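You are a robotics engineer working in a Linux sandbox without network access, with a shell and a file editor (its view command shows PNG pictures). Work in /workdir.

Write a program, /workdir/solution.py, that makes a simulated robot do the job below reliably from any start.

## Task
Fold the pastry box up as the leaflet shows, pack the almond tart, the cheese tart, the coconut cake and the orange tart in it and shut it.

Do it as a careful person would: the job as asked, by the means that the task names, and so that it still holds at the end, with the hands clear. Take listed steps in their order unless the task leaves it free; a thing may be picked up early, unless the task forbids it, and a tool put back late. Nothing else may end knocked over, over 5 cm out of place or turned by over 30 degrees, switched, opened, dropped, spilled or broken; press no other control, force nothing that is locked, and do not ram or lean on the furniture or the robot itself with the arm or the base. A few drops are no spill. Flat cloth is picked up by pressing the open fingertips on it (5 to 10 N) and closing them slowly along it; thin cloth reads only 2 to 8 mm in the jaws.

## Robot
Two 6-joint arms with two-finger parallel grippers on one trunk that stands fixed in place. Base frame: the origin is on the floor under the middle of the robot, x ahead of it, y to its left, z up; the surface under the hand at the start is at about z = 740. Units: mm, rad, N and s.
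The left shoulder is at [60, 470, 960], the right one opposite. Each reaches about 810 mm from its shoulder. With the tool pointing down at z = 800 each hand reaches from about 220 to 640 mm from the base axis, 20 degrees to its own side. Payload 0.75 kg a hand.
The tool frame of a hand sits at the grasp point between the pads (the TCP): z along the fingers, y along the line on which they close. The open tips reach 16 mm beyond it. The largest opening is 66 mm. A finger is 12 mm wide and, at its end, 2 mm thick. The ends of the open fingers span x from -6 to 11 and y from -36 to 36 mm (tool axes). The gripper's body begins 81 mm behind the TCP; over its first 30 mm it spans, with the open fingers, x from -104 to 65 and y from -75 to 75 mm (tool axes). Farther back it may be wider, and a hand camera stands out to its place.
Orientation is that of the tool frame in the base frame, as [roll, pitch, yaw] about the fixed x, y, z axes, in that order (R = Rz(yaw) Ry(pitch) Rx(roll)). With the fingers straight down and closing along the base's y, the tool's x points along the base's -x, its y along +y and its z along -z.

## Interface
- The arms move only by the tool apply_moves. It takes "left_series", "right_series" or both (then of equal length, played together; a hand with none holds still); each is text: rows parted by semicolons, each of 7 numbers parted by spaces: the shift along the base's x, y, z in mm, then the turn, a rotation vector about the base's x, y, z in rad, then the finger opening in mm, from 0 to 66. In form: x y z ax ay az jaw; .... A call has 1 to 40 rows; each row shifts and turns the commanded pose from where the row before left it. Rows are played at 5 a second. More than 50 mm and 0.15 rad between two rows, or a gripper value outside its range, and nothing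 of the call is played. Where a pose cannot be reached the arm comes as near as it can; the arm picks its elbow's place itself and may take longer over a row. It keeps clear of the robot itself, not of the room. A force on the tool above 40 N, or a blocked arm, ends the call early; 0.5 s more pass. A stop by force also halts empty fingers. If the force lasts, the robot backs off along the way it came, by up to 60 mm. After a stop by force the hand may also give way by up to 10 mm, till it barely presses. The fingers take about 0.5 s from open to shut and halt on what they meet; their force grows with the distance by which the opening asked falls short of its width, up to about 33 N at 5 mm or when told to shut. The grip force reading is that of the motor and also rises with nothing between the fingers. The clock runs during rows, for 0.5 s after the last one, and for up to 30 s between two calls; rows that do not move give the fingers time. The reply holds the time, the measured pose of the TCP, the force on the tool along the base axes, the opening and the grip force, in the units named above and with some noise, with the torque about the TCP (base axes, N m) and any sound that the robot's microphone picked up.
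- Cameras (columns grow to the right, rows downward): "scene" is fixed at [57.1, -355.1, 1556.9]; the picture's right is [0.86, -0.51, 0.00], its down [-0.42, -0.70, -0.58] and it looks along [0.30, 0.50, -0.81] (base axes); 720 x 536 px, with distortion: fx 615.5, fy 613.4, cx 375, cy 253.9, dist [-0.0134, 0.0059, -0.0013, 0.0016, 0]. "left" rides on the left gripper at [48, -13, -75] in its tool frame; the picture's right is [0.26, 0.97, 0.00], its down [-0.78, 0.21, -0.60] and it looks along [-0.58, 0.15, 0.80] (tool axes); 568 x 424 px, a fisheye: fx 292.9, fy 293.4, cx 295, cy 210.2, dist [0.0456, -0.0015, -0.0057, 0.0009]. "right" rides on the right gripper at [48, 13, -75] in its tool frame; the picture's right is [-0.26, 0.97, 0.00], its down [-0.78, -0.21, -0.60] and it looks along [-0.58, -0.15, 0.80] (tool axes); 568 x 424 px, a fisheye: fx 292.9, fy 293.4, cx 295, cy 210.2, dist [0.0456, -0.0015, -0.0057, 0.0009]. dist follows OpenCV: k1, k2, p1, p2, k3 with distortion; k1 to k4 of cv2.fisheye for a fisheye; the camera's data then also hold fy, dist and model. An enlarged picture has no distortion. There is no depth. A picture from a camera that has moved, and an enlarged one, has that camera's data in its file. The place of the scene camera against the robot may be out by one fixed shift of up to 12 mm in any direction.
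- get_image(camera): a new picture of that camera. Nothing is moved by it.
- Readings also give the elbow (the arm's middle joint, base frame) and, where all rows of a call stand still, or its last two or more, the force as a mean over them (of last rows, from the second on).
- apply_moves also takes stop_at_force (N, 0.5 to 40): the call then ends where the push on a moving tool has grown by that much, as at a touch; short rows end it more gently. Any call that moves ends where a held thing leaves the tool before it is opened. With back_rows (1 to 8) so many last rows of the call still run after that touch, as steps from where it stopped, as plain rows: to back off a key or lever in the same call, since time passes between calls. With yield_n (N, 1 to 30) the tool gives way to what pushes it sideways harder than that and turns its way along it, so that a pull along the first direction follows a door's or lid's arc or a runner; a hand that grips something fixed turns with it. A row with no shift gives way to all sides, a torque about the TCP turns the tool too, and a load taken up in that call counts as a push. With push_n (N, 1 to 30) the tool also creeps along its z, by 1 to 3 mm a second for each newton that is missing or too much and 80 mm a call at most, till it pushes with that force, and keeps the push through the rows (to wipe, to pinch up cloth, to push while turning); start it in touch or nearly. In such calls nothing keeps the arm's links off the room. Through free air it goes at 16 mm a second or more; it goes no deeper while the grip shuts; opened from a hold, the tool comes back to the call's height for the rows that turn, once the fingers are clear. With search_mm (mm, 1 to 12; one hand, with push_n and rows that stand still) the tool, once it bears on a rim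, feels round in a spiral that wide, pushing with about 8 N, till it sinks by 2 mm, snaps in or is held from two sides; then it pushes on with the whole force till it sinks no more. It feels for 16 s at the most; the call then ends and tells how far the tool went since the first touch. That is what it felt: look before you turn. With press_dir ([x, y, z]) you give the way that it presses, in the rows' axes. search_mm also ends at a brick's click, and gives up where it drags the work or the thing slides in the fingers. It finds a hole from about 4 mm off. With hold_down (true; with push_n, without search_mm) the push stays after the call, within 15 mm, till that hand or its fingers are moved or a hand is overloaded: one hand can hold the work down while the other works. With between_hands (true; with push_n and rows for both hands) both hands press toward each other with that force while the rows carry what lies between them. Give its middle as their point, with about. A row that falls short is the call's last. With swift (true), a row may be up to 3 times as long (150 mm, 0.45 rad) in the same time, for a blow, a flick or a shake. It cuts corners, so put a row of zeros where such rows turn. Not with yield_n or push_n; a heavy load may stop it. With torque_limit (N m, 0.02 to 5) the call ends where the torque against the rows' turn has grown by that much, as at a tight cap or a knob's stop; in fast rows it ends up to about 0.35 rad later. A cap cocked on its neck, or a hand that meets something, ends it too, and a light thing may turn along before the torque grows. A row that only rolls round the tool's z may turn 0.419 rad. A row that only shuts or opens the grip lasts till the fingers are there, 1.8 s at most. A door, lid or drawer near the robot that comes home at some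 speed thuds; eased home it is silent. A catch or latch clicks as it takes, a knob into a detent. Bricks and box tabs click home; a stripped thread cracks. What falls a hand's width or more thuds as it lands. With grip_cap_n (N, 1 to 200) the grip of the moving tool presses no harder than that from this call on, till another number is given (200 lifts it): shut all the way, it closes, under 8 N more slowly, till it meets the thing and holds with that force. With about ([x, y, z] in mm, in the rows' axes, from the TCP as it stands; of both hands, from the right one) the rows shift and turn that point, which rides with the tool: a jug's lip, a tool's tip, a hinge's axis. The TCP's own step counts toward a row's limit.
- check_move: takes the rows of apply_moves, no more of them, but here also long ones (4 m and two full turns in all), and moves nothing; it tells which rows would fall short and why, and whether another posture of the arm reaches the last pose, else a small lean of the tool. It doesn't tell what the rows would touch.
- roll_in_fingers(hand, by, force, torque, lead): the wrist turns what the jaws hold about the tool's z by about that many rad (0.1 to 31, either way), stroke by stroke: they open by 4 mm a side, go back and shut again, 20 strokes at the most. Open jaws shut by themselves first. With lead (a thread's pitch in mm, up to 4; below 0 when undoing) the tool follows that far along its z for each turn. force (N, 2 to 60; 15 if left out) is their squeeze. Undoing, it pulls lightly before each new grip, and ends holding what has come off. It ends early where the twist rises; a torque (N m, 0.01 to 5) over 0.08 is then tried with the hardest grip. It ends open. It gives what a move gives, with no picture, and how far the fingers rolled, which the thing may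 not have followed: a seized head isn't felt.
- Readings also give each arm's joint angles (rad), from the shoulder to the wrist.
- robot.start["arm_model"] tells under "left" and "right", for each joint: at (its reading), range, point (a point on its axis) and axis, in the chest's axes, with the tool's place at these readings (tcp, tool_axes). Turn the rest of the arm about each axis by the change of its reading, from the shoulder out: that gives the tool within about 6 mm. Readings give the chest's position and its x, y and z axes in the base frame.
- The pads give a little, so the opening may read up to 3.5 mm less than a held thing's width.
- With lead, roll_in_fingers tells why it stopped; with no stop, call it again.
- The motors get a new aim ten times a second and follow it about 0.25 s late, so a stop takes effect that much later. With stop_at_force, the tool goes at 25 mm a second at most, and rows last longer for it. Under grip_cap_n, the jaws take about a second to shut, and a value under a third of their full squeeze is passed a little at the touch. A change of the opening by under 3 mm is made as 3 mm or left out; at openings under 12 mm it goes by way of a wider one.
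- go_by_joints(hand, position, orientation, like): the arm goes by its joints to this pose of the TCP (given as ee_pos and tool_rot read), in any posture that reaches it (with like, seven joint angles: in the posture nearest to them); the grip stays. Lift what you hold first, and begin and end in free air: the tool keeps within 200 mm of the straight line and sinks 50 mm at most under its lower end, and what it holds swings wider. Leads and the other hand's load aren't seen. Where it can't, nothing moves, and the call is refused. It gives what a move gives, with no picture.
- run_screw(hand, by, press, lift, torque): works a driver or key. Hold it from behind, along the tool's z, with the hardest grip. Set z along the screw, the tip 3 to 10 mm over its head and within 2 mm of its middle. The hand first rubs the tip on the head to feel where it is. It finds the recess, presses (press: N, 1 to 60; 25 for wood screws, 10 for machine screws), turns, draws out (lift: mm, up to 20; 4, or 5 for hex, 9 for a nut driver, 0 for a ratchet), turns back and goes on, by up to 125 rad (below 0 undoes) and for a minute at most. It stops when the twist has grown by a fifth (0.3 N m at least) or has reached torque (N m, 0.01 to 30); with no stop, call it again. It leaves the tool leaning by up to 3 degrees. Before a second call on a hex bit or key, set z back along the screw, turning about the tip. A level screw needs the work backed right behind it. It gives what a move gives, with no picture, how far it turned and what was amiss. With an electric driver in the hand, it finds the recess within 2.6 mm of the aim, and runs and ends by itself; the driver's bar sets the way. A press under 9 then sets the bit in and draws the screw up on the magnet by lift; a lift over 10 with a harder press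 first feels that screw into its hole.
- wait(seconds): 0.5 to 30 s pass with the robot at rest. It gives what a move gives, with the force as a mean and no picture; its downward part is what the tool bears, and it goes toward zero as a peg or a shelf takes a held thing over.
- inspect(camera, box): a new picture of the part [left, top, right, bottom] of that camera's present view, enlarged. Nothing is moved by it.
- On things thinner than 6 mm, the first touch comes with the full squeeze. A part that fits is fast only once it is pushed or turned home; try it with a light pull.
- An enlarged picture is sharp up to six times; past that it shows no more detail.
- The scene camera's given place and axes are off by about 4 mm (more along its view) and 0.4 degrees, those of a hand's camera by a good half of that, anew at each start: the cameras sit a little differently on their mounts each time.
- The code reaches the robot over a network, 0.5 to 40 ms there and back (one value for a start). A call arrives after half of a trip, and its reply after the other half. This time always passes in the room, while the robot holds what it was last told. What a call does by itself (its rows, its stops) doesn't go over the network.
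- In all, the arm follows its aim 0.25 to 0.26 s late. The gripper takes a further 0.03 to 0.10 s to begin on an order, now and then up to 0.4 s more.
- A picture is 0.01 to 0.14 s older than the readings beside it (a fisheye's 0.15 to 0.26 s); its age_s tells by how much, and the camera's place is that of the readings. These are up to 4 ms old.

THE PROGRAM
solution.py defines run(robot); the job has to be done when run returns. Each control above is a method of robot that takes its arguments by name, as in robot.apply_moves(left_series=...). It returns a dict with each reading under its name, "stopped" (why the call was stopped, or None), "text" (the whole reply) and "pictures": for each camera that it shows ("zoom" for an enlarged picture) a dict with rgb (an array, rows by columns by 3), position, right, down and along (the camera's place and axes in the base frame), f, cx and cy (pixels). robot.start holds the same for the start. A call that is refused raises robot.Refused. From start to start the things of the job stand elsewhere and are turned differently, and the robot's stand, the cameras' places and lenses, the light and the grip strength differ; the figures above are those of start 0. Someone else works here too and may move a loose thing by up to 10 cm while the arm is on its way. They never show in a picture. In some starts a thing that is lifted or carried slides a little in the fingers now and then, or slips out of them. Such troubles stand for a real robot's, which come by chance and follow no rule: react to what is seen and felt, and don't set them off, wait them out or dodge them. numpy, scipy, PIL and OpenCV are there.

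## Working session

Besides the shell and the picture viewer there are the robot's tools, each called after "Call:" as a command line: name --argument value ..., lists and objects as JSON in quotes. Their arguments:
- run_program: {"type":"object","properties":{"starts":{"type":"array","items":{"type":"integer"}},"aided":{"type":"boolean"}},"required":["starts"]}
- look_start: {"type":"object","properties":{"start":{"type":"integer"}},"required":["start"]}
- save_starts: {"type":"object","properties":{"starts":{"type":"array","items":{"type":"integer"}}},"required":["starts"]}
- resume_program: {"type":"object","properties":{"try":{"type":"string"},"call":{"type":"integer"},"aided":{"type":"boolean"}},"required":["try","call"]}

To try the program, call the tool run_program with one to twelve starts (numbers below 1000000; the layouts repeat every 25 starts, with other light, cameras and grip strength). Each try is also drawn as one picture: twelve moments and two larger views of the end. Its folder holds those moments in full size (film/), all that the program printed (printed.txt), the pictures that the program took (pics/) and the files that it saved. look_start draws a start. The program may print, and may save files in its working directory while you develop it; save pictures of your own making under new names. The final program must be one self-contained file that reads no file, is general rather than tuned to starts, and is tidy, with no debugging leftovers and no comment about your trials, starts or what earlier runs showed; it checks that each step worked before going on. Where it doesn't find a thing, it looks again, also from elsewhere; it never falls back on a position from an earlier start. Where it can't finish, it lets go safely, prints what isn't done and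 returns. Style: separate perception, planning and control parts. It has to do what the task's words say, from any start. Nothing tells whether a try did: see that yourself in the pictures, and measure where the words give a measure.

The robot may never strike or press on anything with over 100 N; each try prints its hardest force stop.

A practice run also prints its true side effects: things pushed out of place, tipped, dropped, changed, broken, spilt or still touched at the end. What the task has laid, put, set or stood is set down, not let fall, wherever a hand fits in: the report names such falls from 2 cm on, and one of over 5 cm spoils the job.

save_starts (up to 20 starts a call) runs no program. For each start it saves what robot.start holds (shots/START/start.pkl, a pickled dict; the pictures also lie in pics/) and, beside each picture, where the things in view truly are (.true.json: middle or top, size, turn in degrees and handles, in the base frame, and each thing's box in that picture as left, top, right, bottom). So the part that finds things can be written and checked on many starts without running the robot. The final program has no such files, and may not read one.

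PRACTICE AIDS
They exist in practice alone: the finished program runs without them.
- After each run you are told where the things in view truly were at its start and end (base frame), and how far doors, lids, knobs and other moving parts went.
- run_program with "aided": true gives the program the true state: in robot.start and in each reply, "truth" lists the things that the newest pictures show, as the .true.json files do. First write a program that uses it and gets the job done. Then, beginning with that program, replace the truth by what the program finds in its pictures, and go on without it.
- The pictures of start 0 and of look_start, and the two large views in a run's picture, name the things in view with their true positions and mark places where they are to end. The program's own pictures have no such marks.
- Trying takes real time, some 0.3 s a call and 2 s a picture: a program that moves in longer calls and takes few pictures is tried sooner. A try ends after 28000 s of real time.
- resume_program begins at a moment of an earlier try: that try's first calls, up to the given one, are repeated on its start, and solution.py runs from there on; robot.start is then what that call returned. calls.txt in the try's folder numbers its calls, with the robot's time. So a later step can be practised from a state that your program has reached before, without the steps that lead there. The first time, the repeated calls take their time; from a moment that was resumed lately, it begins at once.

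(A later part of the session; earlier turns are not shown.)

```bash
cd /workdir && cat src/e_control.py src/d1_plan.py src/d3_plan_packing.py
```

```text
# ---------------------------------------------------------------------------
# Control: the two arms
# ---------------------------------------------------------------------------

SIDEWAYS_JOINTS = vec(1, 0, 0, 1, 0, 1)


class Stopped(Failed):
    """The robot ended a move early."""


class Arm:
    """One arm: its calibration, its last command and its last readings. Joint angles are the true ones."""

    def __init__(self, hand):
        self.hand = hand
        self.offsets = np.zeros(6)      # true joint angles less the motors' readings
        self.direction = np.zeros(6)    # the way each joint moved last
        self.trim = np.zeros(6)         # added to the command to cancel what a load bends
        self.goal = self.command = self.read = self.tcp = self.force = None
        self.jaw = self.opening = JAW_MAX
        self.grip, self.command_known = 200, False

    def take(self, reply):
        name = self.hand + "_"
        self.tcp = pose(reply[name + "ee_pos"], Rotation.from_euler("xyz", reply[name + "tool_rot"]).as_matrix())
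        self.read = np.delete(reply[name + "joint angles"], 2)
        self.force, self.opening = np.array(reply[name + "contact_force"]), reply[name + "opening"]

    def calibrate(self, offsets):
        self.goal, self.offsets = self.goal + offsets - self.offsets, offsets

    @property
    def joints(self):
        return self.read + self.offsets

    @property
    def tip(self):
        """Where the hand truly is."""
        return forward(self.hand, self.joints)

    @property
    def aim(self):
        """Where the hand was last sent."""
        return forward(self.hand, self.goal)

    def joints_for(self, tip, like=None):
        joints = backward(self.hand, tip, like)
        if not within_range(joints - self.offsets, 0.02):
            raise Unreachable(f"a joint of the {self.hand} arm ends before {np.round(deg(joints))}")
        return joints

    def bearing(self, tip, force):
        """The joint angles that make the hand push with a force on something that it meets at a pose."""
        joints = self.joints_for(tip, self.goal)
        return joints + joint_give(self.hand, joints, np.asarray(force, float))

    def sample(self, steps, speed):
        """Joint angles and openings, five a second, for a list of steps.

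        A step is a pose (reached in a straight line), joint angles (reached by the joints),
        an opening, or a pair of one of the first two and an opening.
        """
        q, jaw, out = self.goal, self.jaw, []
        reach, swing = speed / 5, min(0.125, speed / 700)
        for step in steps:
            if np.isscalar(step):
                out += [(q, float(step))] * (1 + int(abs(step - jaw) / 25))
                jaw = float(step)
                continue
            target, new_jaw = step if isinstance(step, tuple) else (step, jaw)
            if target.ndim == 1:
                marks = [forward(self.hand, joints) for joints in np.linspace(q, target, 7)]
                length = 6 * np.max([apart(a, b) / (reach, swing) for a, b in zip(marks, marks[1:])])
                path = np.linspace(q, target, 2 + int(max(length, np.abs(target - q).max() / 0.2)))[1:]
            else:
                here, path = forward(self.hand, q), [q]
                for share in np.linspace(0, 1, 2 + int(max(apart(here, target) / (reach, swing))))[1:]:
                    last, new = path[-1], self.joints_for(blend(here, target, share), path[-1])
                    path += list(np.linspace(last, new, 2 + int(np.abs(new - last).max() / 0.2))[1:])
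                path = path[1:]
            out += [(p, jaw + (new_jaw - jaw) * (k + 1) / len(path)) for k, p in enumerate(path)]
            q, jaw = path[-1], new_jaw
        return out

    def rows(self, samples):
        """The rows that lead through these samples, with the joints' lag made up for."""
        out = []
        for q, jaw in samples:
            self.direction = np.clip(self.direction + (q - self.goal) / rad(0.08), -1, 1)
            motors = q - self.offsets + self.trim - joint_lag(self.hand, q, self.direction)
            command = forward(self.hand, motors) @ inverse(TCP_TO_TIP)
            share = 1 / max(1, *apart(self.command, command) / (49.5, 0.148))
            shift = command[:3, 3] - self.command[:3, 3]
            spin = turn_of(command[:3, :3] @ self.command[:3, :3].T)
            out.append(" ".join(f"{v:.5f}" for v in (*shift * share, *spin * share, np.clip(jaw, 0, JAW_MAX))))
            self.goal, self.command, self.jaw = q, blend(self.command, command, share), jaw
        return ";".join(out)


class Rig:
    """The robot's calls in terms of true hand poses."""

    def __init__(self, robot):
        self.robot = robot
        self.arms = {hand: Arm(hand) for hand in HANDS}
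        self.clicks = 0
        self.take(robot.start)

    def take(self, reply):
        for arm in self.arms.values():
            arm.take(reply)
        self.time = reply["time"]
        self.clicks += reply["text"].count("click")
        return reply

    def call(self, control, **arguments):
        try:
            return self.take(control(**arguments))
        except self.robot.Refused as refusal:
            raise Stopped(f"a move was refused: {refusal}") from None

    def wait(self, seconds):
        self.call(self.robot.wait, seconds=seconds)

    def picture(self, camera):
        self.wait(0.5)
        joints = self.arms[camera].read if camera in HANDS else None
        return View(self.robot.get_image(camera=camera)["pictures"][camera], camera, joints)

    def reset(self, hand, joints):
        """Go by the joints to a pose given outright, so that the command is known exactly."""
        arm = self.arms[hand]
        motors = joints - arm.offsets
        tcp = forward(hand, motors) @ inverse(TCP_TO_TIP)
        self.call(self.robot.go_by_joints, hand=hand, position=tcp[:3, 3].tolist(), like=np.insert(motors, 2, 0).tolist(),
                  orientation=Rotation.from_matrix(tcp[:3, :3]).as_euler("xyz").tolist())
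        arm.goal, arm.command, arm.trim, arm.command_known = joints, tcp, np.zeros(6), True

    def play(self, arm, samples, grip):
        """One call's worth of samples. Tells why it ended early, if it did."""
        before = arm.goal, arm.command, arm.jaw
        try:
            reply = self.call(self.robot.apply_moves, grip_cap_n=grip, **{arm.hand + "_series": arm.rows(samples)})
        except Stopped:
            arm.goal, arm.command, arm.jaw = before
            raise
        arm.grip = grip
        if reply["stopped"]:
            for each in self.arms.values():
                each.command, each.command_known = each.tcp, False
            sag = 0.45 * joint_lag(arm.hand, arm.goal, 0)
            arm.command = forward(arm.hand, arm.read - sag) @ inverse(TCP_TO_TIP)
        elif "out of reach" in reply["text"]:
            arm.command, arm.command_known = arm.tcp, False
            return "out of reach"
        return reply["stopped"]

    def move(self, hand, steps, speed=150, grip=200, carrying=False):
        """Play steps (see Arm.sample); speed is in mm a second, grip the most that the fingers squeeze.

        Card that springs off a finger ends a call as a lost load does; unless carrying, the move then goes on.
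        """
        arm, other = self.arms[hand], self.arms[OTHER[hand]]
        samples, restarts = arm.sample(steps, speed), 0
        while samples:
            stopped = self.play(arm, samples[:40], grip)
            if not stopped:
                samples = samples[40:]
                continue
            sprung = re.search(r"row (\d+).*held thing left", stopped)
            if carrying or not sprung or restarts > 3:
                arm.goal, arm.trim = arm.joints, np.zeros(6)
                raise Stopped(f"a move ended early: {stopped}")
            self.play(other, [(other.goal, other.jaw)], other.grip)
            samples, restarts = samples[int(sprung[1]) - 1:], restarts + 1

    def correct(self, hand, joints=1):
        """Trim the command by what these joints fall short."""
        arm = self.arms[hand]
        arm.trim = np.clip(arm.trim + 0.7 * joints * (arm.goal - arm.joints), -0.12, 0.12)

    def settle(self, hand, grip=200, within=1.0):
        """Trim the command until the free hand is where it was sent."""
        arm = self.arms[hand]
        for _ in range(3):
            if apart(arm.aim, arm.tip)[0] > within:
                self.correct(hand)
                self.move(hand, [arm.goal], grip=grip)
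# ---------------------------------------------------------------------------
# Planning: where the hands go to look, and ways that keep them clear of things
# ---------------------------------------------------------------------------

PARKED = {"left": rad([-10, -22, 105, 0, 85, 0]), "right": rad([15, -10, 90, 0, 90, 0])}
EYE = {"left": vec(45.5, -13, -91), "right": vec(45.5, 13, -91)}

# Swing and tilt of the fingers, their spin (degrees), and the camera's distance.
CALIBRATION_GAZES = {
    "left": [(-75, 50, 30, 450), (-60, 45, 90, 400), (-60, 40, 60, 360), (-105, 30, -15, 390),
             (-30, 15, -45, 360), (30, 25, -90, 350), (90, 35, -90, 350), (150, 5, 60, 320)],
    "right": [(-15, 40, 90, 400), (-30, 30, 60, 450), (45, 45, -30, 450), (45, 50, -45, 420),
              (30, 50, -60, 450), (30, 40, -60, 440)],
}
FOLDING_GAZES = [(-70, 40, 20, 370), (-20, 12, -20, 370), (-110, 28, -10, 390), (-50, 45, 60, 420)]
PACKING_GAZES = [(-15, 30, -15, 330), (35, 30, 35, 330), (10, 20, 0, 400), (60, 25, 60, 400)]
# Where in the box's frame the cameras go when it faces away from the robot.
FAR_EYES = [("left", (-130, -170, 290)), ("right", (-130, 190, 270)), ("right", (-40, 260, 270)), ("left", (-30, -250, 290))]
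TRAY_TARGETS = [(420, -180), (330, -120), (520, -120), (340, -290), (520, -290), (420, 20)]


def bearing_from(hand, point):
    """The heading of the arm's plane when it reaches for a point."""
    return deg(np.arctan2(*(point - SHOULDER[hand])[1::-1]))


def gaze(hand, target, swing, tilt, spin, distance):
    """The hand pose from which its camera sees a target between the fingertips."""
    heading = bearing_from(hand, target)
    return (pointing(target, leaning(heading + swing, tilt), level(heading + 90 + spin))
            @ pose(unit(EYE[hand]) * distance - EYE[hand]))


def reachable(hand, tip):
    try:
        joints = backward(hand, tip)
    except Unreachable:
        return False
    return within_range(joints, JOINT_MARGIN) and min(joints[2], joints[4]) > rad(20)


def watching(hand, eye, target):
    """The most upright pose of a hand whose camera sees a target from a place."""
    for tilt in range(0, 51, 10):
        along = leaning(bearing_from(hand, eye), tilt)
        tip = pointing(eye, along, np.cross(target - eye, along)) @ pose(-EYE[hand])
        if reachable(hand, tip):
            break
    return tip


def box_gazes(box):
    """Hands and their poses for looking into the box, whichever way it faces."""
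    if abs(wrap(rad(box.heading))) < rad(52):
        gazes = [("left", gaze("left", box.frame[:3, 3] + (0, 30, 20), *spec)) for spec in FOLDING_GAZES]
    elif abs(wrap(rad(box.heading))) < rad(120):
        gazes = [("right", gaze("right", carry(box.frame, (20, 0, 50)), *spec)) for spec in PACKING_GAZES]
    else:
        gazes = [(hand, watching(hand, *carry(box.frame, [eye, (40, 0, 100)]))) for hand, eye in FAR_EYES]
    return [(hand, tip) for hand, tip in gazes if reachable(hand, tip)]


def table_gaze(target):
    """The right hand's pose for looking down on the table about a point."""
    for tilt in (-8, 4, 16, 28):
        tip = gaze("right", vec(*target[:2], TABLE), 0, tilt, 0, 430)
        if reachable("right", tip):
            break
    return tip


def drawn_back(tip, distance):
    return tip @ pose((0, 0, -distance))


def block(low, high, step=14):
    """Points on the faces of a block."""
    sides = [np.linspace(a, b, 2 + int((b - a) / step)) for a, b in zip(low, high)]
    grid = np.stack(np.meshgrid(*sides, indexing="ij"), -1)
    shell = np.ones(grid.shape[:3], bool)
    shell[1:-1, 1:-1, 1:-1] = False
    return grid[shell]


HAND_BODY = {hand: np.vstack([block((-23, -75, -113), (18, 75, -88)), block((-107, -21, -146), (-47, 21, -97)),
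                              block(EYE[hand] - 12.5, EYE[hand] + 12.5), block((-37, -35, -236), (33, 35, -113), 20)])
             for hand in HANDS}
FINGER = np.array([(1.7 + across * (4.8 + 0.2 * depth + 0.0022 * depth ** 2), out * (2.1 + 0.36 * depth), -depth)
                   for depth in range(0, 88, 8) for across in (-1, 0, 1) for out in (0, 1)])


def arm_points(hand, joints, jaw):
    """Points on the two fingers, the rest of the hand and the forearm, in this order."""
    elbow, wrist, tip = arm_frames(hand, joints)
    finger = FINGER + (0, jaw / 2, 0)
    side = unit(np.cross(wrist - elbow, EZ))
    under = unit(np.cross(side, wrist - elbow))
    forearm = [np.linspace(wrist, elbow, 16) + 28 * way for way in (side, -side, under, -under)]
    return np.vstack([carry(tip, np.vstack([finger, finger * (1, -1, 1), HAND_BODY[hand]])), *forearm])


def stand_gaps(points):
    return np.maximum(points[:, 0] - STAND_X, points[:, 2] - STAND_TOP)


def gaps(points, box):
    """About how far points lie from each panel, the table and the robot's stand."""
    out = []
    for panel, frame in zip(PANELS.values(), box.stacked_frames()):
        local = carry(inverse(frame), points)
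        out.append(np.hypot(np.maximum(panel.outside(local), 0), local[:, 2] - CARD / 2) - CARD / 2)
    return np.array(out + [points[:, 2] - TABLE, stand_gaps(points)])


def route(hand, start, goal, jaw, box, other_arm):
    """Joint angles to pass through so that the arm keeps clear of the box, the table, the stand and the other arm's points."""
    other = KDTree(other_arm)

    def room(joints):
        points = arm_points(hand, joints, jaw)
        return min(gaps(points, box).min(), other.query(points[::2], distance_upper_bound=60)[0].min() - 20)

    def free(a, b):
        count = 3 + int(np.abs((b - a) * JOINT_LEVERS).sum() / 22)
        least = min(14, room(a) - 2, room(b) - 2)
        return all(room(joints) > least for joints in np.linspace(a, b, count)[1:-1])

    def detours(joints):
        tip = forward(hand, joints)
        for back, up in ((0, 0), (40, 50), (60, 120), (0, 200), (40, 260)):
            try:
                there = backward(hand, shifted(drawn_back(tip, back), EZ * up), joints)
            except Unreachable:
                continue
            if not up or within_range(there, 0.12) and free(joints, there):
                yield there

    if free(start, goal):
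        return [goal]
    ways = [[a, b] for a in detours(start) for b in detours(goal)]
    ways += [[a, PARKED[hand], b] for a, b in ways]
    ways.sort(key=lambda way: np.abs(np.diff([start, *way, goal], axis=0) * JOINT_LEVERS).sum())
    for way in ways:
        if all(free(a, b) for a, b in zip(way, way[1:])):
            return way + [goal]
    raise Unreachable(f"no free way for the {hand} arm")
# ---------------------------------------------------------------------------
# Planning: packing the box and shutting it
# ---------------------------------------------------------------------------

# Where the pastries go on the box's floor, back row first, and how far the hand then leans away from the lid.
SPOTS = [((32, -31), 30), ((32, 32), 30), ((-26, -31), 15), ((-26, 32), 15)]
# Where along its side the box is taken to the tray, and where on the way it is turned.
SLIDING_SPOT, TURNING_POINT = (34, 0), (335, 205)


def packing_place(tray, pastries):
    """The place beside the tray where the box faces the right shoulder with most room and reach to spare."""
    origin = Box(0, 0, 0)
    tips = [("right", placing(origin, *spot)[-1]) for spot in SPOTS] + [("left", over_wall(origin, "right", 30, SLIDING_SPOT))]
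    wrists = np.array([carry(tip @ inverse(TCP_TO_TIP), -WRIST_TO_TCP * EZ) for _, tip in tips])
    shoulders = [SHOULDER[hand] for hand, _ in tips]
    bulk = np.vstack([carry(tip, HAND_BODY[hand]) for hand, tip in tips] + [block((-WALL_X, 0, TABLE), (WALL_X, OUTER_Y, TABLE))])
    things = np.vstack([tray, *(top + SPOKES * PASTRY_RADIUS for top in pastries)])

    def spare(place):
        frame = pose((*place[:2], 0), turn(EZ * rad(place[2])))
        room = (np.abs(carry(inverse(frame), things))[:, :2] - (WALL_X, OUTER_Y)).max(1).min() - 4
        reach = FULL_SPAN - np.linalg.norm(carry(frame, wrists) - shoulders, axis=1).max()
        return min(room, reach, stand_gaps(carry(frame, bulk)).min())

    return max(((x, y, bearing_from("right", vec(x, y, 0)) + swing) for x, y, swing
                in itertools.product(range(290, 360, 4), range(50, 200, 3), range(0, 26, 5))), key=spare)


def spot_for(top, others, taken):
    """The free spot for a pastry: those that stand farthest are taken with most lean, and so go to the back."""
    farther = sum(np.linalg.norm(other - SHOULDER["right"]) > np.linalg.norm(top - SHOULDER["right"]) for other in others)
    return [(spot, tilt) for spot, tilt in SPOTS if spot not in taken][farther]


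def having_pastry(top, heading, tilt):
    """The pose of the hand that has a pastry by the rim of its top."""
    return pointing(top - 2 * EZ, leaning(heading, tilt), level(heading + 90)) @ pose((-1.7, 0, 11))


def picking(box, top, tilt, others):
    """Poses in which the right hand looks at a pastry from close by, and has it."""
    def has_room(grip):
        fingers = arm_points("right", backward("right", grip), JAW_MAX)[:2 * len(FINGER)]
        low = fingers[fingers[:, 2] < PASTRY_TOP + 6, :2]
        return gaps(fingers, box).min() > 0 and all(
            np.linalg.norm(low - other[:2], axis=1).min() > PASTRY_RADIUS + 3 for other in others)

    grips = (having_pastry(top, bearing_from("right", top) + swing, tilt + change)
             for change in (0, -8, 8, -16, 16) for swing in (0, 20, -20, 40, -40, 60, -60, 90, 120, 140))
    return first_workable("right", ([drawn_back(grip, 75), grip] for grip in grips
                                    if reachable("right", grip) and has_room(grip)), JAW_MAX, box)


def placing(box, spot, tilt):
    """Poses in which the right hand sees the box past a pastry, and has that above the box, just over its spot, and on it."""
    down = box.frame @ having_pastry(vec(*spot, PASTRY_TOP - TABLE), 0, tilt)
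    over = shifted(down, 26 * EZ)
    return shifted(drawn_back(over, 102), -70 * box.frame[:3, 0]), drawn_back(over, 62), over, down


def backstop(box):
    """The pose of the open left hand whose fingertips keep the box from sliding back."""
    return box.frame @ pointing((WALL_X + 6, 0, 44), leaning(180, 55), EY)


def on_tuck(box, lid, tuck):
    return carry(box.folded({"lid": lid, "tuck": tuck}).panel_frames()["tuck"], (TUCK_X + 32, 0, 0))


def tuck_push(box, lid, tuck):
    """The pose of the open hand whose fore fingertip, on the outside of the tuck, has the lid and the tuck at these angles."""
    return by_finger(on_tuck(box, lid, tuck), box.heading, 38, JAW_MAX, -1, finger=1), JAW_MAX


def tuck_pinch(box, lid, tuck):
    """The pose and opening of the hand whose rear fingertip is on the tuck, while the fore one comes to hold the lid down."""
    tilt = 28
    jaw = min((32 * np.sin(rad(tuck)) + 2) / np.cos(rad(lid - tilt)) + 1.2 * max(52 - lid, 0) + 0.8 * max(95 - tuck, 0), JAW_MAX)
    return by_finger(on_tuck(box, lid, tuck), box.heading, tilt, jaw, -1), jaw


def pressing_home(box, lid):
    """The pose of the open hand whose fore fingertip presses the lid down to an angle."""
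    point = carry(box.folded({"lid": lid}).panel_frames()["lid"], (TUCK_X - 30, 0, 0))
    return by_finger(point, box.heading, 20, JAW_MAX, -1, finger=1)
```

```bash
cd /workdir && cat src/a_geom.py src/b_box.py src/c3_find_pastries.py; cat dev/harness.py
```

```text
import copy
import itertools
import re
from contextlib import contextmanager, suppress
from functools import partial

import cv2
import numpy as np
from scipy import ndimage
from scipy.spatial import ConvexHull, KDTree
from scipy.spatial.transform import Rotation

# ---------------------------------------------------------------------------
# Geometry
# ---------------------------------------------------------------------------

EX, EY, EZ = np.eye(3)
rad, deg = np.radians, np.degrees


class Failed(Exception):
    """A step of the job could not be done."""


class Unreachable(Failed):
    """A planned pose lies outside what the arm can do."""


def vec(*values):
    return np.array(values, float)


def unit(v):
    v = np.asarray(v, float)
    return v / np.linalg.norm(v, axis=-1, keepdims=True)


def turn(rotvec):
    return cv2.Rodrigues(np.array(rotvec, float))[0]


def turn_of(matrix):
    return Rotation.from_matrix(matrix).as_rotvec()


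def wrap(angle):
    return (angle + np.pi) % (2 * np.pi) - np.pi


def pose(position=(0, 0, 0), axes=np.eye(3)):
    out = np.eye(4)
    out[:3, :3], out[:3, 3] = axes, position
    return out


def inverse(frame):
    return pose(-frame[:3, :3].T @ frame[:3, 3], frame[:3, :3].T)


def carry(frame, points):
    return np.asarray(points, float) @ frame[:3, :3].T + frame[:3, 3]


def shifted(frame, shift):
    return pose(frame[:3, 3] + shift, frame[:3, :3])


def hinge(point, axis, degrees):
    """The motion that turns about the line through point along axis."""
    axes = turn(np.asarray(axis, float) * rad(degrees))
    return pose(point - axes @ point, axes)


def apart(a, b):
    """The distance and the angle between two poses."""
    return vec(np.linalg.norm(b[:3, 3] - a[:3, 3]), np.linalg.norm(turn_of(b[:3, :3] @ a[:3, :3].T)))


def blend(a, b, share):
    step = turn_of(b[:3, :3] @ a[:3, :3].T)
    return pose(a[:3, 3] + share * (b[:3, 3] - a[:3, 3]), turn(step * share) @ a[:3, :3])


def pointing(position, along, closing):
    """A hand pose with the fingers along one direction, closing along another."""
    z = unit(along)
    y = unit(closing - z * np.dot(closing, z))
    return pose(position, np.column_stack([np.cross(y, z), y, z]))


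def rolled(tip, degrees):
    return tip @ hinge(np.zeros(3), EZ, degrees)


def level(degrees):
    return vec(np.cos(rad(degrees)), np.sin(rad(degrees)), 0)


def level_grid(around, reach, step):
    """A square of points about a point, at height zero."""
    shifts = np.arange(-reach, reach + step / 2, step)
    return np.stack(np.meshgrid(around[0] + shifts, around[1] + shifts, [0.0], indexing="ij"), -1)[:, :, 0]


def leaning(heading, tilt):
    """The direction that leans from straight down toward a heading."""
    return level(heading) * np.sin(rad(tilt)) - EZ * np.cos(rad(tilt))


# ---------------------------------------------------------------------------
# Arm kinematics. A hand's pose is that of the middle between its fingertips.
# ---------------------------------------------------------------------------

HANDS = ("left", "right")
OTHER = dict(zip(HANDS, HANDS[::-1]))
SHOULDER = {"left": vec(60, 470, 960), "right": vec(60, -470, 960)}
MIRROR = {"left": vec(-1, 1, 1, -1, 1, -1), "right": np.ones(6)}
UPPER_ARM, FOREARM, WRIST_TO_TCP = vec(59.55, 0, 300), 300.0, 199.7
TCP_TO_TIP = pose((2.5, 0, 16))
JOINT_LOW = vec(-3.054, -1.815, 0.035, -3.054, -1.832, -3.054)
JOINT_HIGH = vec(3.054, 1.221, 3.106, 3.054, 2.199, 3.054)
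JOINT_MARGIN = vec(0.1, 0.08, 0.2, 0.2, 0.2, 0.2)
JOINT_STIFFNESS = vec(43, 265, 227, 10.4, 42, 10.4) * 1e3
JOINT_LEVERS = vec(600, 600, 480, 220, 220, 100)
JAW_MAX, FULL_SPAN = 66.0, 594.0
STAND_X, STAND_TOP = 187.0, 835.0


def arm_frames(hand, joints):
    """Elbow, wrist and hand pose at these joint angles."""
    q = joints * MIRROR[hand]
    upper = turn(EZ * q[0]) @ turn(EY * q[1])
    fore = upper @ turn(EY * q[2])
    tool = fore @ turn(EZ * q[3]) @ turn(EY * q[4]) @ turn(EZ * q[5])
    elbow = SHOULDER[hand] + upper @ UPPER_ARM
    wrist = elbow + fore[:, 2] * FOREARM
    return elbow, wrist, pose(wrist + tool[:, 2] * WRIST_TO_TCP, tool) @ TCP_TO_TIP


def forward(hand, joints):
    return arm_frames(hand, joints)[2]


def backward(hand, tip, like=None):
    """Joint angles for a hand pose: nearest to `like`, else with the wrist bent down."""
    tcp = tip @ inverse(TCP_TO_TIP)
    wrist = tcp[:3, 3] - tcp[:3, 2] * WRIST_TO_TCP - SHOULDER[hand]
    span, upper = np.linalg.norm(wrist), np.linalg.norm(UPPER_ARM)
    if span > upper + FOREARM - 2:
        raise Unreachable(f"the {hand} arm is too short for {np.round(tip[:3, 3])}")
    crank = np.arctan2(UPPER_ARM[0], UPPER_ARM[2])
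    waist = np.arctan2(wrist[1], wrist[0])
    shoulder = (np.arctan2(np.hypot(*wrist[:2]), wrist[2]) - crank
                - np.arccos((upper ** 2 + span ** 2 - FOREARM ** 2) / (2 * upper * span)))
    elbow = crank + np.arccos((span ** 2 - upper ** 2 - FOREARM ** 2) / (2 * upper * FOREARM))
    rest = (turn(EZ * waist) @ turn(EY * (shoulder + elbow))).T @ tcp[:3, :3]
    roll, bend = np.arctan2(rest[1, 2], rest[0, 2]), np.arccos(np.clip(rest[2, 2], -1, 1))
    spin = np.arctan2(rest[2, 1], -rest[2, 0])
    options = [vec(waist, shoulder, elbow, roll, bend, spin) * MIRROR[hand],
               vec(waist, shoulder, elbow, wrap(roll + np.pi), -bend, wrap(spin + np.pi)) * MIRROR[hand]]
    if like is None:
        return options[0]
    options = [like + wrap(q - like) for q in options]
    return min(options, key=lambda q: np.abs(q - like).sum())


def within_range(joints, margin):
    return np.all(joints > JOINT_LOW + margin) and np.all(joints < JOINT_HIGH - margin)


def joint_give(hand, joints, force):
    """How far the command must lie beyond these joint angles for the fingertips to push with a force."""
    tip = forward(hand, joints)[:3, 3]
    levers = np.array([forward(hand, joints + step)[:3, 3] - tip for step in 1e-5 * np.eye(6)]) / 1e-5
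    return levers @ force / JOINT_STIFFNESS


def joint_lag(hand, joints, direction):
    """How far the soft joints rest from their command after moving in these directions."""
    elbow, wrist, tip = arm_frames(hand, joints)
    middle = (0.75 * elbow + 0.9 * wrist + 0.35 * tip[:3, 3]) / 2 - SHOULDER[hand]
    load = 2 * 9.81e-3 * np.hypot(*middle[:2])
    return rad(vec(0, 0.165 * load, 0.33, 0.04, 0.06, -0.06)
               - direction * vec(0.1, 0.115 * load, 0.45, 0.25, 0.23, 0.2))
# ---------------------------------------------------------------------------
# The box: rigid panels joined by creases. Its frame lies on the table under the
# middle of the floor, with x toward the lid and y to the left.
# ---------------------------------------------------------------------------

TABLE, CARD, RIM = 740.0, 2.8, 64.0
WALL_X, LID_X, TUCK_X, FRONT_EDGE, TUCK_EDGE = 66.4, 127.6, 256.6, -127.2, 310.5
EAR_Y, OUTER_Y, TOP_Y, INNER_Y, WING_Y = 90.0, 93.2, 154.3, 161.0, 82.0
EAR_EDGE, SIDE_EDGE, WING_EDGE, TAB_X = 152.3, 219.8, 134.0, 35.0
SIGN, END = {"left": 1, "right": -1}, {"back": 1, "front": -1}


class Panel:
    """A panel's outline in the flat blank, and the crease that joins it to its parent."""

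    def __init__(self, parent, pivot, axis, outline):
        self.parent, self.axis = parent, axis
        self.pivot = vec(*pivot, CARD / 2)
        flat = np.array(outline, float)
        x, y = flat.T
        self.outline = flat if np.sum(x * np.roll(y, -1) - y * np.roll(x, -1)) > 0 else flat[::-1]
        self.sides = ConvexHull(flat).equations

    def outside(self, points):
        """About how far points of the flat blank lie outside this panel; below zero within it."""
        return (points[..., :2] @ self.sides[:, :2].T + self.sides[:, 2]).max(-1)


def make_panels():
    def both(half):
        return half + [(x, -y) for x, y in half[::-1] if y]

    panels = {
        "floor": Panel(None, (0, 0), EZ, both([(WALL_X, OUTER_Y), (-WALL_X, OUTER_Y)])),
        "front": Panel("floor", (-WALL_X, 0), EY, both(
            [(-WALL_X, EAR_Y), (FRONT_EDGE, EAR_Y), (FRONT_EDGE, 10.5), (-120, 7.5), (-116.7, 0)])),
        "back": Panel("floor", (WALL_X, 0), -EY, both([(LID_X, EAR_Y), (WALL_X, EAR_Y)])),
        "lid": Panel("back", (LID_X, 0), -EY, both([(TUCK_X, WING_Y), (LID_X, WING_Y)])),
        "tuck": Panel("lid", (TUCK_X, 0), -EY, both(
            [(TUCK_EDGE, 58), (308, 67.5), (301, 75), (291, 77.6), (TUCK_X, 77.6)])),
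    }
    ear = np.array([(70, EAR_Y), (125.7, EAR_Y), (123.4, 127.4), (110, EAR_EDGE), (73.7, EAR_EDGE), (70, 149)])
    wing = np.array([(130.5, WING_Y), (250, WING_Y), (232.5, WING_EDGE), (186, WING_EDGE),
                     (157, 115), (143, 104), (134.5, 92.5)])
    for side, s in SIGN.items():
        for wall, end in END.items():
            panels[f"{side} {wall} ear"] = Panel(wall, (0, s * EAR_Y), s * EX, ear * (end, s))
        panels[f"{side} wing"] = Panel("lid", (0, s * WING_Y), s * EX, wing * (1, s))
        parent = "floor"
        for part, y0, x0, y1, x1 in (("outer", OUTER_Y, 68.2, TOP_Y, 68.2), ("top", TOP_Y, 64, INNER_Y, 64),
                                     ("inner", INNER_Y, 64, SIDE_EDGE, 61.2)):
            outline = [(-x0, s * y0), (x0, s * y0), (x1, s * y1), (-x1, s * y1)]
            panels[f"{side} {part}"] = Panel(parent, (0, s * y0), s * EX, outline)
            parent = f"{side} {part}"
    return panels


PANELS = make_panels()
NAMES = list(PANELS)


class Box:
    """Where the box stands and how far each crease is folded, in degrees."""

    def __init__(self, x, y, heading, angles=None):
        self.x, self.y, self.heading = self.place = x, y, heading
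        self.angles = {**dict.fromkeys(PANELS, 0.0), **(angles or {})}
        self.frame = pose((x, y, TABLE), turn(EZ * rad(heading)))
        self.frames = None

    def at(self, x, y, heading):
        return Box(x, y, heading, self.angles)

    def folded(self, angles):
        return Box(self.x, self.y, self.heading, {**self.angles, **angles})

    def fast(self, name):
        """Whether a crease is held square by a finished side."""
        side, *part = name.split()
        return side in SIGN and part != ["wing"] and self.angles[f"{side} top"] == 90

    def curl(self, side):
        """How far a side's inner wall is curled over from its outer one."""
        return self.angles[f"{side} top"] + self.angles[f"{side} inner"]

    def panel_frames(self):
        """For each panel, the frame that takes its points in the flat blank to where they are."""
        if self.frames is None:
            self.frames = {}
            for name, panel in PANELS.items():
                parent = self.frames.get(panel.parent, self.frame)
                self.frames[name] = parent @ hinge(panel.pivot, panel.axis, self.angles[name])
        return self.frames

    def stacked_frames(self):
        return np.array(list(self.panel_frames().values()))
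# ---------------------------------------------------------------------------
# Perception: the pastries, which are golden discs when seen from above
# ---------------------------------------------------------------------------

PASTRY_RADIUS, PASTRY_TOP, TRAY_SIZE = 26.0, TABLE + 24, vec(200, 220, 10)
# The pastries in the order of packing, with the logarithm of red, green and blue of each one's filling, less their mean.
PASTRIES = {"almond tart": (-0.17, -0.23, 0.0), "cheese tart": (0.06, 0.11, -0.15),
            "coconut cake": (0.07, 0.26, 0.6), "orange tart": (0.05, -0.14, -0.44)}
SPOKES = np.array([level(angle) for angle in range(0, 360, 10)])


def goldenness(view, points):
    """How golden the picture is at these points; not a number where it doesn't show them."""
    _, green, blue = np.moveaxis(view.rgb, -1, 0)
    pixels = view.project(points)
    values = ndimage.map_coordinates(np.log((green + 25) / (blue + 25)), np.moveaxis(pixels, -1, 0)[::-1], order=1)
    return np.where(view.blind[view.cells(pixels)], np.nan, values)


def fit_rim(view, centre):
    """The middle of the golden disc about a point, its radius, and the share of its rim that shows."""
    radii = PASTRY_RADIUS + np.arange(-7, 7, 0.2)
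    for _ in range(2):
        profile = goldenness(view, centre + SPOKES[:, None] * radii[:, None])
        drop = np.nan_to_num(-ndimage.gaussian_filter1d(np.minimum(profile, profile[:, -1:] + 0.28), 4, axis=1, order=1))
        rim = (centre + SPOKES * radii[drop.argmax(1), None])[drop.max(1) > 0.003, :2]

        def misses(values):
            return np.linalg.norm(rim - values[:2], axis=1) - values[2]

        values = prior = vec(*centre[:2], PASTRY_RADIUS)
        for tolerance in (3, 1):
            values = solve(misses, values, prior, vec(10, 10, 2), tolerance)
        centre = vec(*values[:2], centre[2])
    return centre, values[2], np.sum(np.abs(misses(values)) < 1.5) / len(SPOKES)


def find_pastries(view, around, reach):
    """The middles of the tops of the pastries that stand within reach of a point."""
    grid = level_grid(around, reach + 32, 2.0) + EZ * PASTRY_TOP
    gold = goldenness(view, grid)
    inner, outer = (np.array([np.roll(gold, np.rint(-spoke[:2] * radius / 2).astype(int), (0, 1)) for spoke in SPOKES[::2]])
                    for radius in (PASTRY_RADIUS - 3.5, PASTRY_RADIUS + 4.5))
    score = np.percentile(np.nan_to_num(inner - outer), 25, axis=0)[16:-16, 16:-16]
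    peaks = (score == ndimage.maximum_filter(score, 31)) & (score > 0.06)
    fits = [fit_rim(view, centre) for centre in grid[16:-16, 16:-16][peaks]]
    return [centre for centre, _, shown in fits if shown > 0.55]


def filling_colour(view, top):
    cells = view.cells(view.project(top + SPOKES[:, None] * vec(5, 10, 15)[:, None]))
    return np.log(np.median(view.rgb[cells], (0, 1)) + 10)


def tell_apart(names, colours):
    """For each of these pastries, the index of the colour that is most like its own."""
    known = np.array([PASTRIES[name] for name in names])
    return min(itertools.permutations(range(len(colours)), len(names)),
               key=lambda order: np.var(np.take(colours, order, 0) - known, 0).sum())


def find_tray(view, around):
    """Points along the rim of the tray that lies about a point."""
    corners = vec((1, 1, 0), (1, -1, 0), (-1, -1, 0), (-1, 1, 0)) * TRAY_SIZE / 2
    rim = np.linspace(corners, np.roll(corners, -1, 0), 12, endpoint=False).reshape(-1, 3)
    tangents = np.tile(unit(np.roll(corners, -1, 0) - corners), (12, 1))
    middles = level_grid(around, 45, 5.0).reshape(-1, 1, 3) + EZ * (TABLE + TRAY_SIZE[2])
    turns = [turn(EZ * rad(angle)).T for angle in range(0, 180, 3)]
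    scores = np.array([view.support(middles + rim @ axes, tangents @ axes, 2)[0].mean(1) for axes in turns])
    angle, place = np.unravel_index(scores.argmax(), scores.shape)
    return middles[place] + rim @ turns[angle]
"""dev harness: loads src/*.py into one namespace, wraps robot for logging, truth and checkpoints"""
import glob,pickle,os,sys,time,copy,traceback
for _f in sorted(glob.glob((os.environ.get('SRC') or '/workdir/src')+'/*.py')): exec(compile(open(_f).read(),_f,'exec'),globals())
np.set_printoptions(precision=1,suppress=True,linewidth=200)
SHORT={'front wall':'F','back wall':'B','lid':'lid','tuck flap':'tuck','left front ear':'LF','right front ear':'RF','left back ear':'LB','right back ear':'RB','left outer wall':'Lo','left wall top':'Lt','left inner wall':'Li','right outer wall':'Ro','right wall top':'Rt','right inner wall':'Ri','left lid wing':'Lw','right lid wing':'Rw'}
LONG={'F':'front','B':'back','lid':'lid','tuck':'tuck','LF':'left front ear','RF':'right front ear','LB':'left back ear','RB':'right back ear','Lo':'left outer','Lt':'left top','Li':'left inner','Ro':'right outer','Rt':'right top','Ri':'right inner','Lw':'left wing','Rw':'right wing'}
Arm.command_known=True; Arm.grip=200; Rig.clicks=0
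DEV={'verbose':0,'job':None,'shown':{}}
class Spy:
    def __init__(s,robot,n=0):
        s.r=robot; s.start=robot.start; s.Refused=robot.Refused; s.n=n; s.T={}; s.fresh=set(); s.note(robot.start)
    def note(s,r):
        if 'truth' in r:
            s.fresh=set()
            for t in r['truth']: k=t['name'].replace('pastry box ',''); k=SHORT.get(k,k); s.T[k]=t; s.fresh.add(k)
    def __getattr__(s,name):
        if name.startswith('__'): raise AttributeError(name)
        def f(**kw):
            r=getattr(s.r,name)(**kw); s.n+=1; s.note(r); s.last=r
            if name in('apply_moves','go_by_joints','wait'):
                extra=[l[:170] for l in r['text'].split('\n') if not l.startswith(('time','left_','right_','chest','stop','left joints','right joints')) or re.search('click|thud|sound|heard',l)]
                if r['stopped'] or extra: print('  call',s.n,'NOTE',str(r['stopped'])[:90],extra)
            return r
        return f
    def changes(s):
        b=s.T.get('pastry box')
        if not b: return ''
        now={'box':(*[int(x) for x in b['centre']],int(b['yaw']+90),int(b['tilt'])),**{k:s.T[k]['now'] for k in LONG if k in s.T},**{k[:3]:(*[int(x) for x in t['centre']],int(t.get('tilt') or 0)) for k,t in s.T.items() if k in PASTRIES}}; old=DEV['shown']
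        ch={k:v for k,v in now.items() if np.abs(np.subtract(v,old.get(k,0))).max()>1.2}; old.update(ch)
        return ' '.join('%s=%s'%(k,str(v).replace(' ','')) for k,v in ch.items())
def note(job,*a): print('   ',job.rig.robot.n,*a)
def state(rig,hand,tag=''):
    a=rig.arms[hand]; B=DEV['job'].box.frame; f=lambda v: ' '.join('%.0f'%x for x in v)
    print(' ',rig.robot.n,tag+hand[0],'[%s] e[%s] F%.0f j%.1f'%(f(carry(inverse(B),a.tip[:3,3])),f(B[:3,:3].T@(a.tip-a.aim)[:3,3]),np.linalg.norm(a.force),a.opening),rig.robot.changes())
def wrapm(cls,name,after):
    old=getattr(cls,name)
    def f(self,*a,**k):
        r=old(self,*a,**k); after(self,r,*a,**k); return r
    setattr(cls,name,f)
LAG=[]
def _moved(rig,r,hand,*a,**k):
    m=rig.arms[hand]; LAG.append((hand,sys._getframe(2).f_code.co_name,rig.robot.n,m.goal.copy(),m.joints,m.trim.copy(),m.direction.copy(),m.force.copy()))
    if DEV['verbose'] and sys._getframe(2).f_code.co_name not in('travel','held_down'): state(rig,hand)
wrapm(Rig,'move',_moved)
wrapm(Rig,'wait',lambda rig,r,s: DEV['verbose'] and s>.6 and state(rig,'left','wait '))
_follow=follow_box
def follow_box(views,box,unsure):
    t=time.time(); b,a=_follow(views,box,unsure); job=DEV['job']
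    if job and '/runs/' in os.getcwd():
        s=job.rig.robot; T=s.T; tb=T.get('pastry box')
        print(' ',s.n,'LOOK %.2f'%a,vec(*b.place),vec(*tb['centre'][:2],tb['yaw']+90) if tb else '',' '.join('%s=%.0f%s'%(k,b.angles[n],'(%.0f)'%T[k]['now'] if k in T and abs(T[k]['now']-b.angles[n])>1.5 else '') for k,n in LONG.items() if abs(b.angles[n])>1.5 or k in T and abs(T[k]['now'])>2),'%.1fs'%(time.time()-t))
        vs=[copy.copy(v) for v in views]
        for v in vs: v.maps={}; v.rgb=v.rgb.astype(np.uint8); v.shade=v.shade.astype(np.float16)
        pickle.dump((vs,box,unsure,b,dict(T)),open('look_%03d.pkl'%s.n,'wb'))
    return b,a
def loadlook(f):
    vs,*r=pickle.load(open(f,'rb'))
    for v in vs: v.shade=v.shade.astype(np.float32); v.rgb=v.rgb.astype(np.float32)
    return (vs,*r)
def snap(job,X=(0,0,40),half=150):
    p=job.scene; c=np.array([p['right'],p['down'],p['along']])@(carry(job.box.frame,X)-p['position']); u,v=p['f']*c[0]/c[2]+p['cx'],p['f']*c[1]/c[2]+p['cy']; h=half*p['f']/c[2]
    job.rig.robot.inspect(camera='scene',box=[int(x) for x in (max(0,u-h*4/3),max(0,v-h),min(719,u+h*4/3),min(535,v+h))])
def checkpoint(job,name):
    r=job.rig.robot; job.rig.robot=None; pickle.dump((job,r.n,r.T),open('ck_%s.pkl'%name,'wb')); job.rig.robot=r; pickle.dump(LAG,open('lag.pkl','wb')); print('== ck',name,'call',r.n,'t',job.rig.time)
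def restore(robot,run,name):
    job,n,T=pickle.load(open(glob.glob('/workdir/runs/%s*/ck_%s.pkl'%(run,name))[0],'rb')); s=Spy(robot,n); s.T={**T,**s.T}
    job.rig.robot=s; DEV['job']=job; job.__dict__.setdefault('packed',{}); return job
def guarded(f):
    def run(robot):
        try: f(robot)
        except Exception: print(''.join(l for l in traceback.format_exc().splitlines(True) if '^^' not in l and 'harness.py' not in l and 'r=old' not in l)[-700:])
        print(' '*3000)
    return run
def drive(robot,run=None,first=0,last=99,verbose=1):
    """run steps first..last-1, from checkpoint `first` of a run"""
    if run: job=restore(robot,run,first)
    else: job=DEV['job']=Job(Spy(robot)); job.scene={k:v for k,v in robot.start['pictures']['scene'].items() if k!='rgb'}
    for i,(name,step) in list(enumerate(job.steps()))[first:last]:
        DEV['verbose']=verbose and i>=verbose; print('##',i,name)
        if not job.attempt(name,step): print('GAVE UP'); break
        checkpoint(job,i+1)
    DEV['verbose']=1
    return job
sys.path.insert(0,'/workdir/tools')
def overlay(view,box,k=1):
    v=cv2.resize(view.rgb[:,:,::-1].astype(np.uint8),None,fx=k,fy=k).copy()
    for a in view.project(edges_in_sight(view,box).placed(box)[0]):
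        if np.abs(a).max()<3000: cv2.circle(v,tuple(np.rint((a+.5)*k-.5).astype(int).tolist()),1,(255,0,0) if view.blind[view.cells(a)] else (0,0,255),-1)
    return v
```

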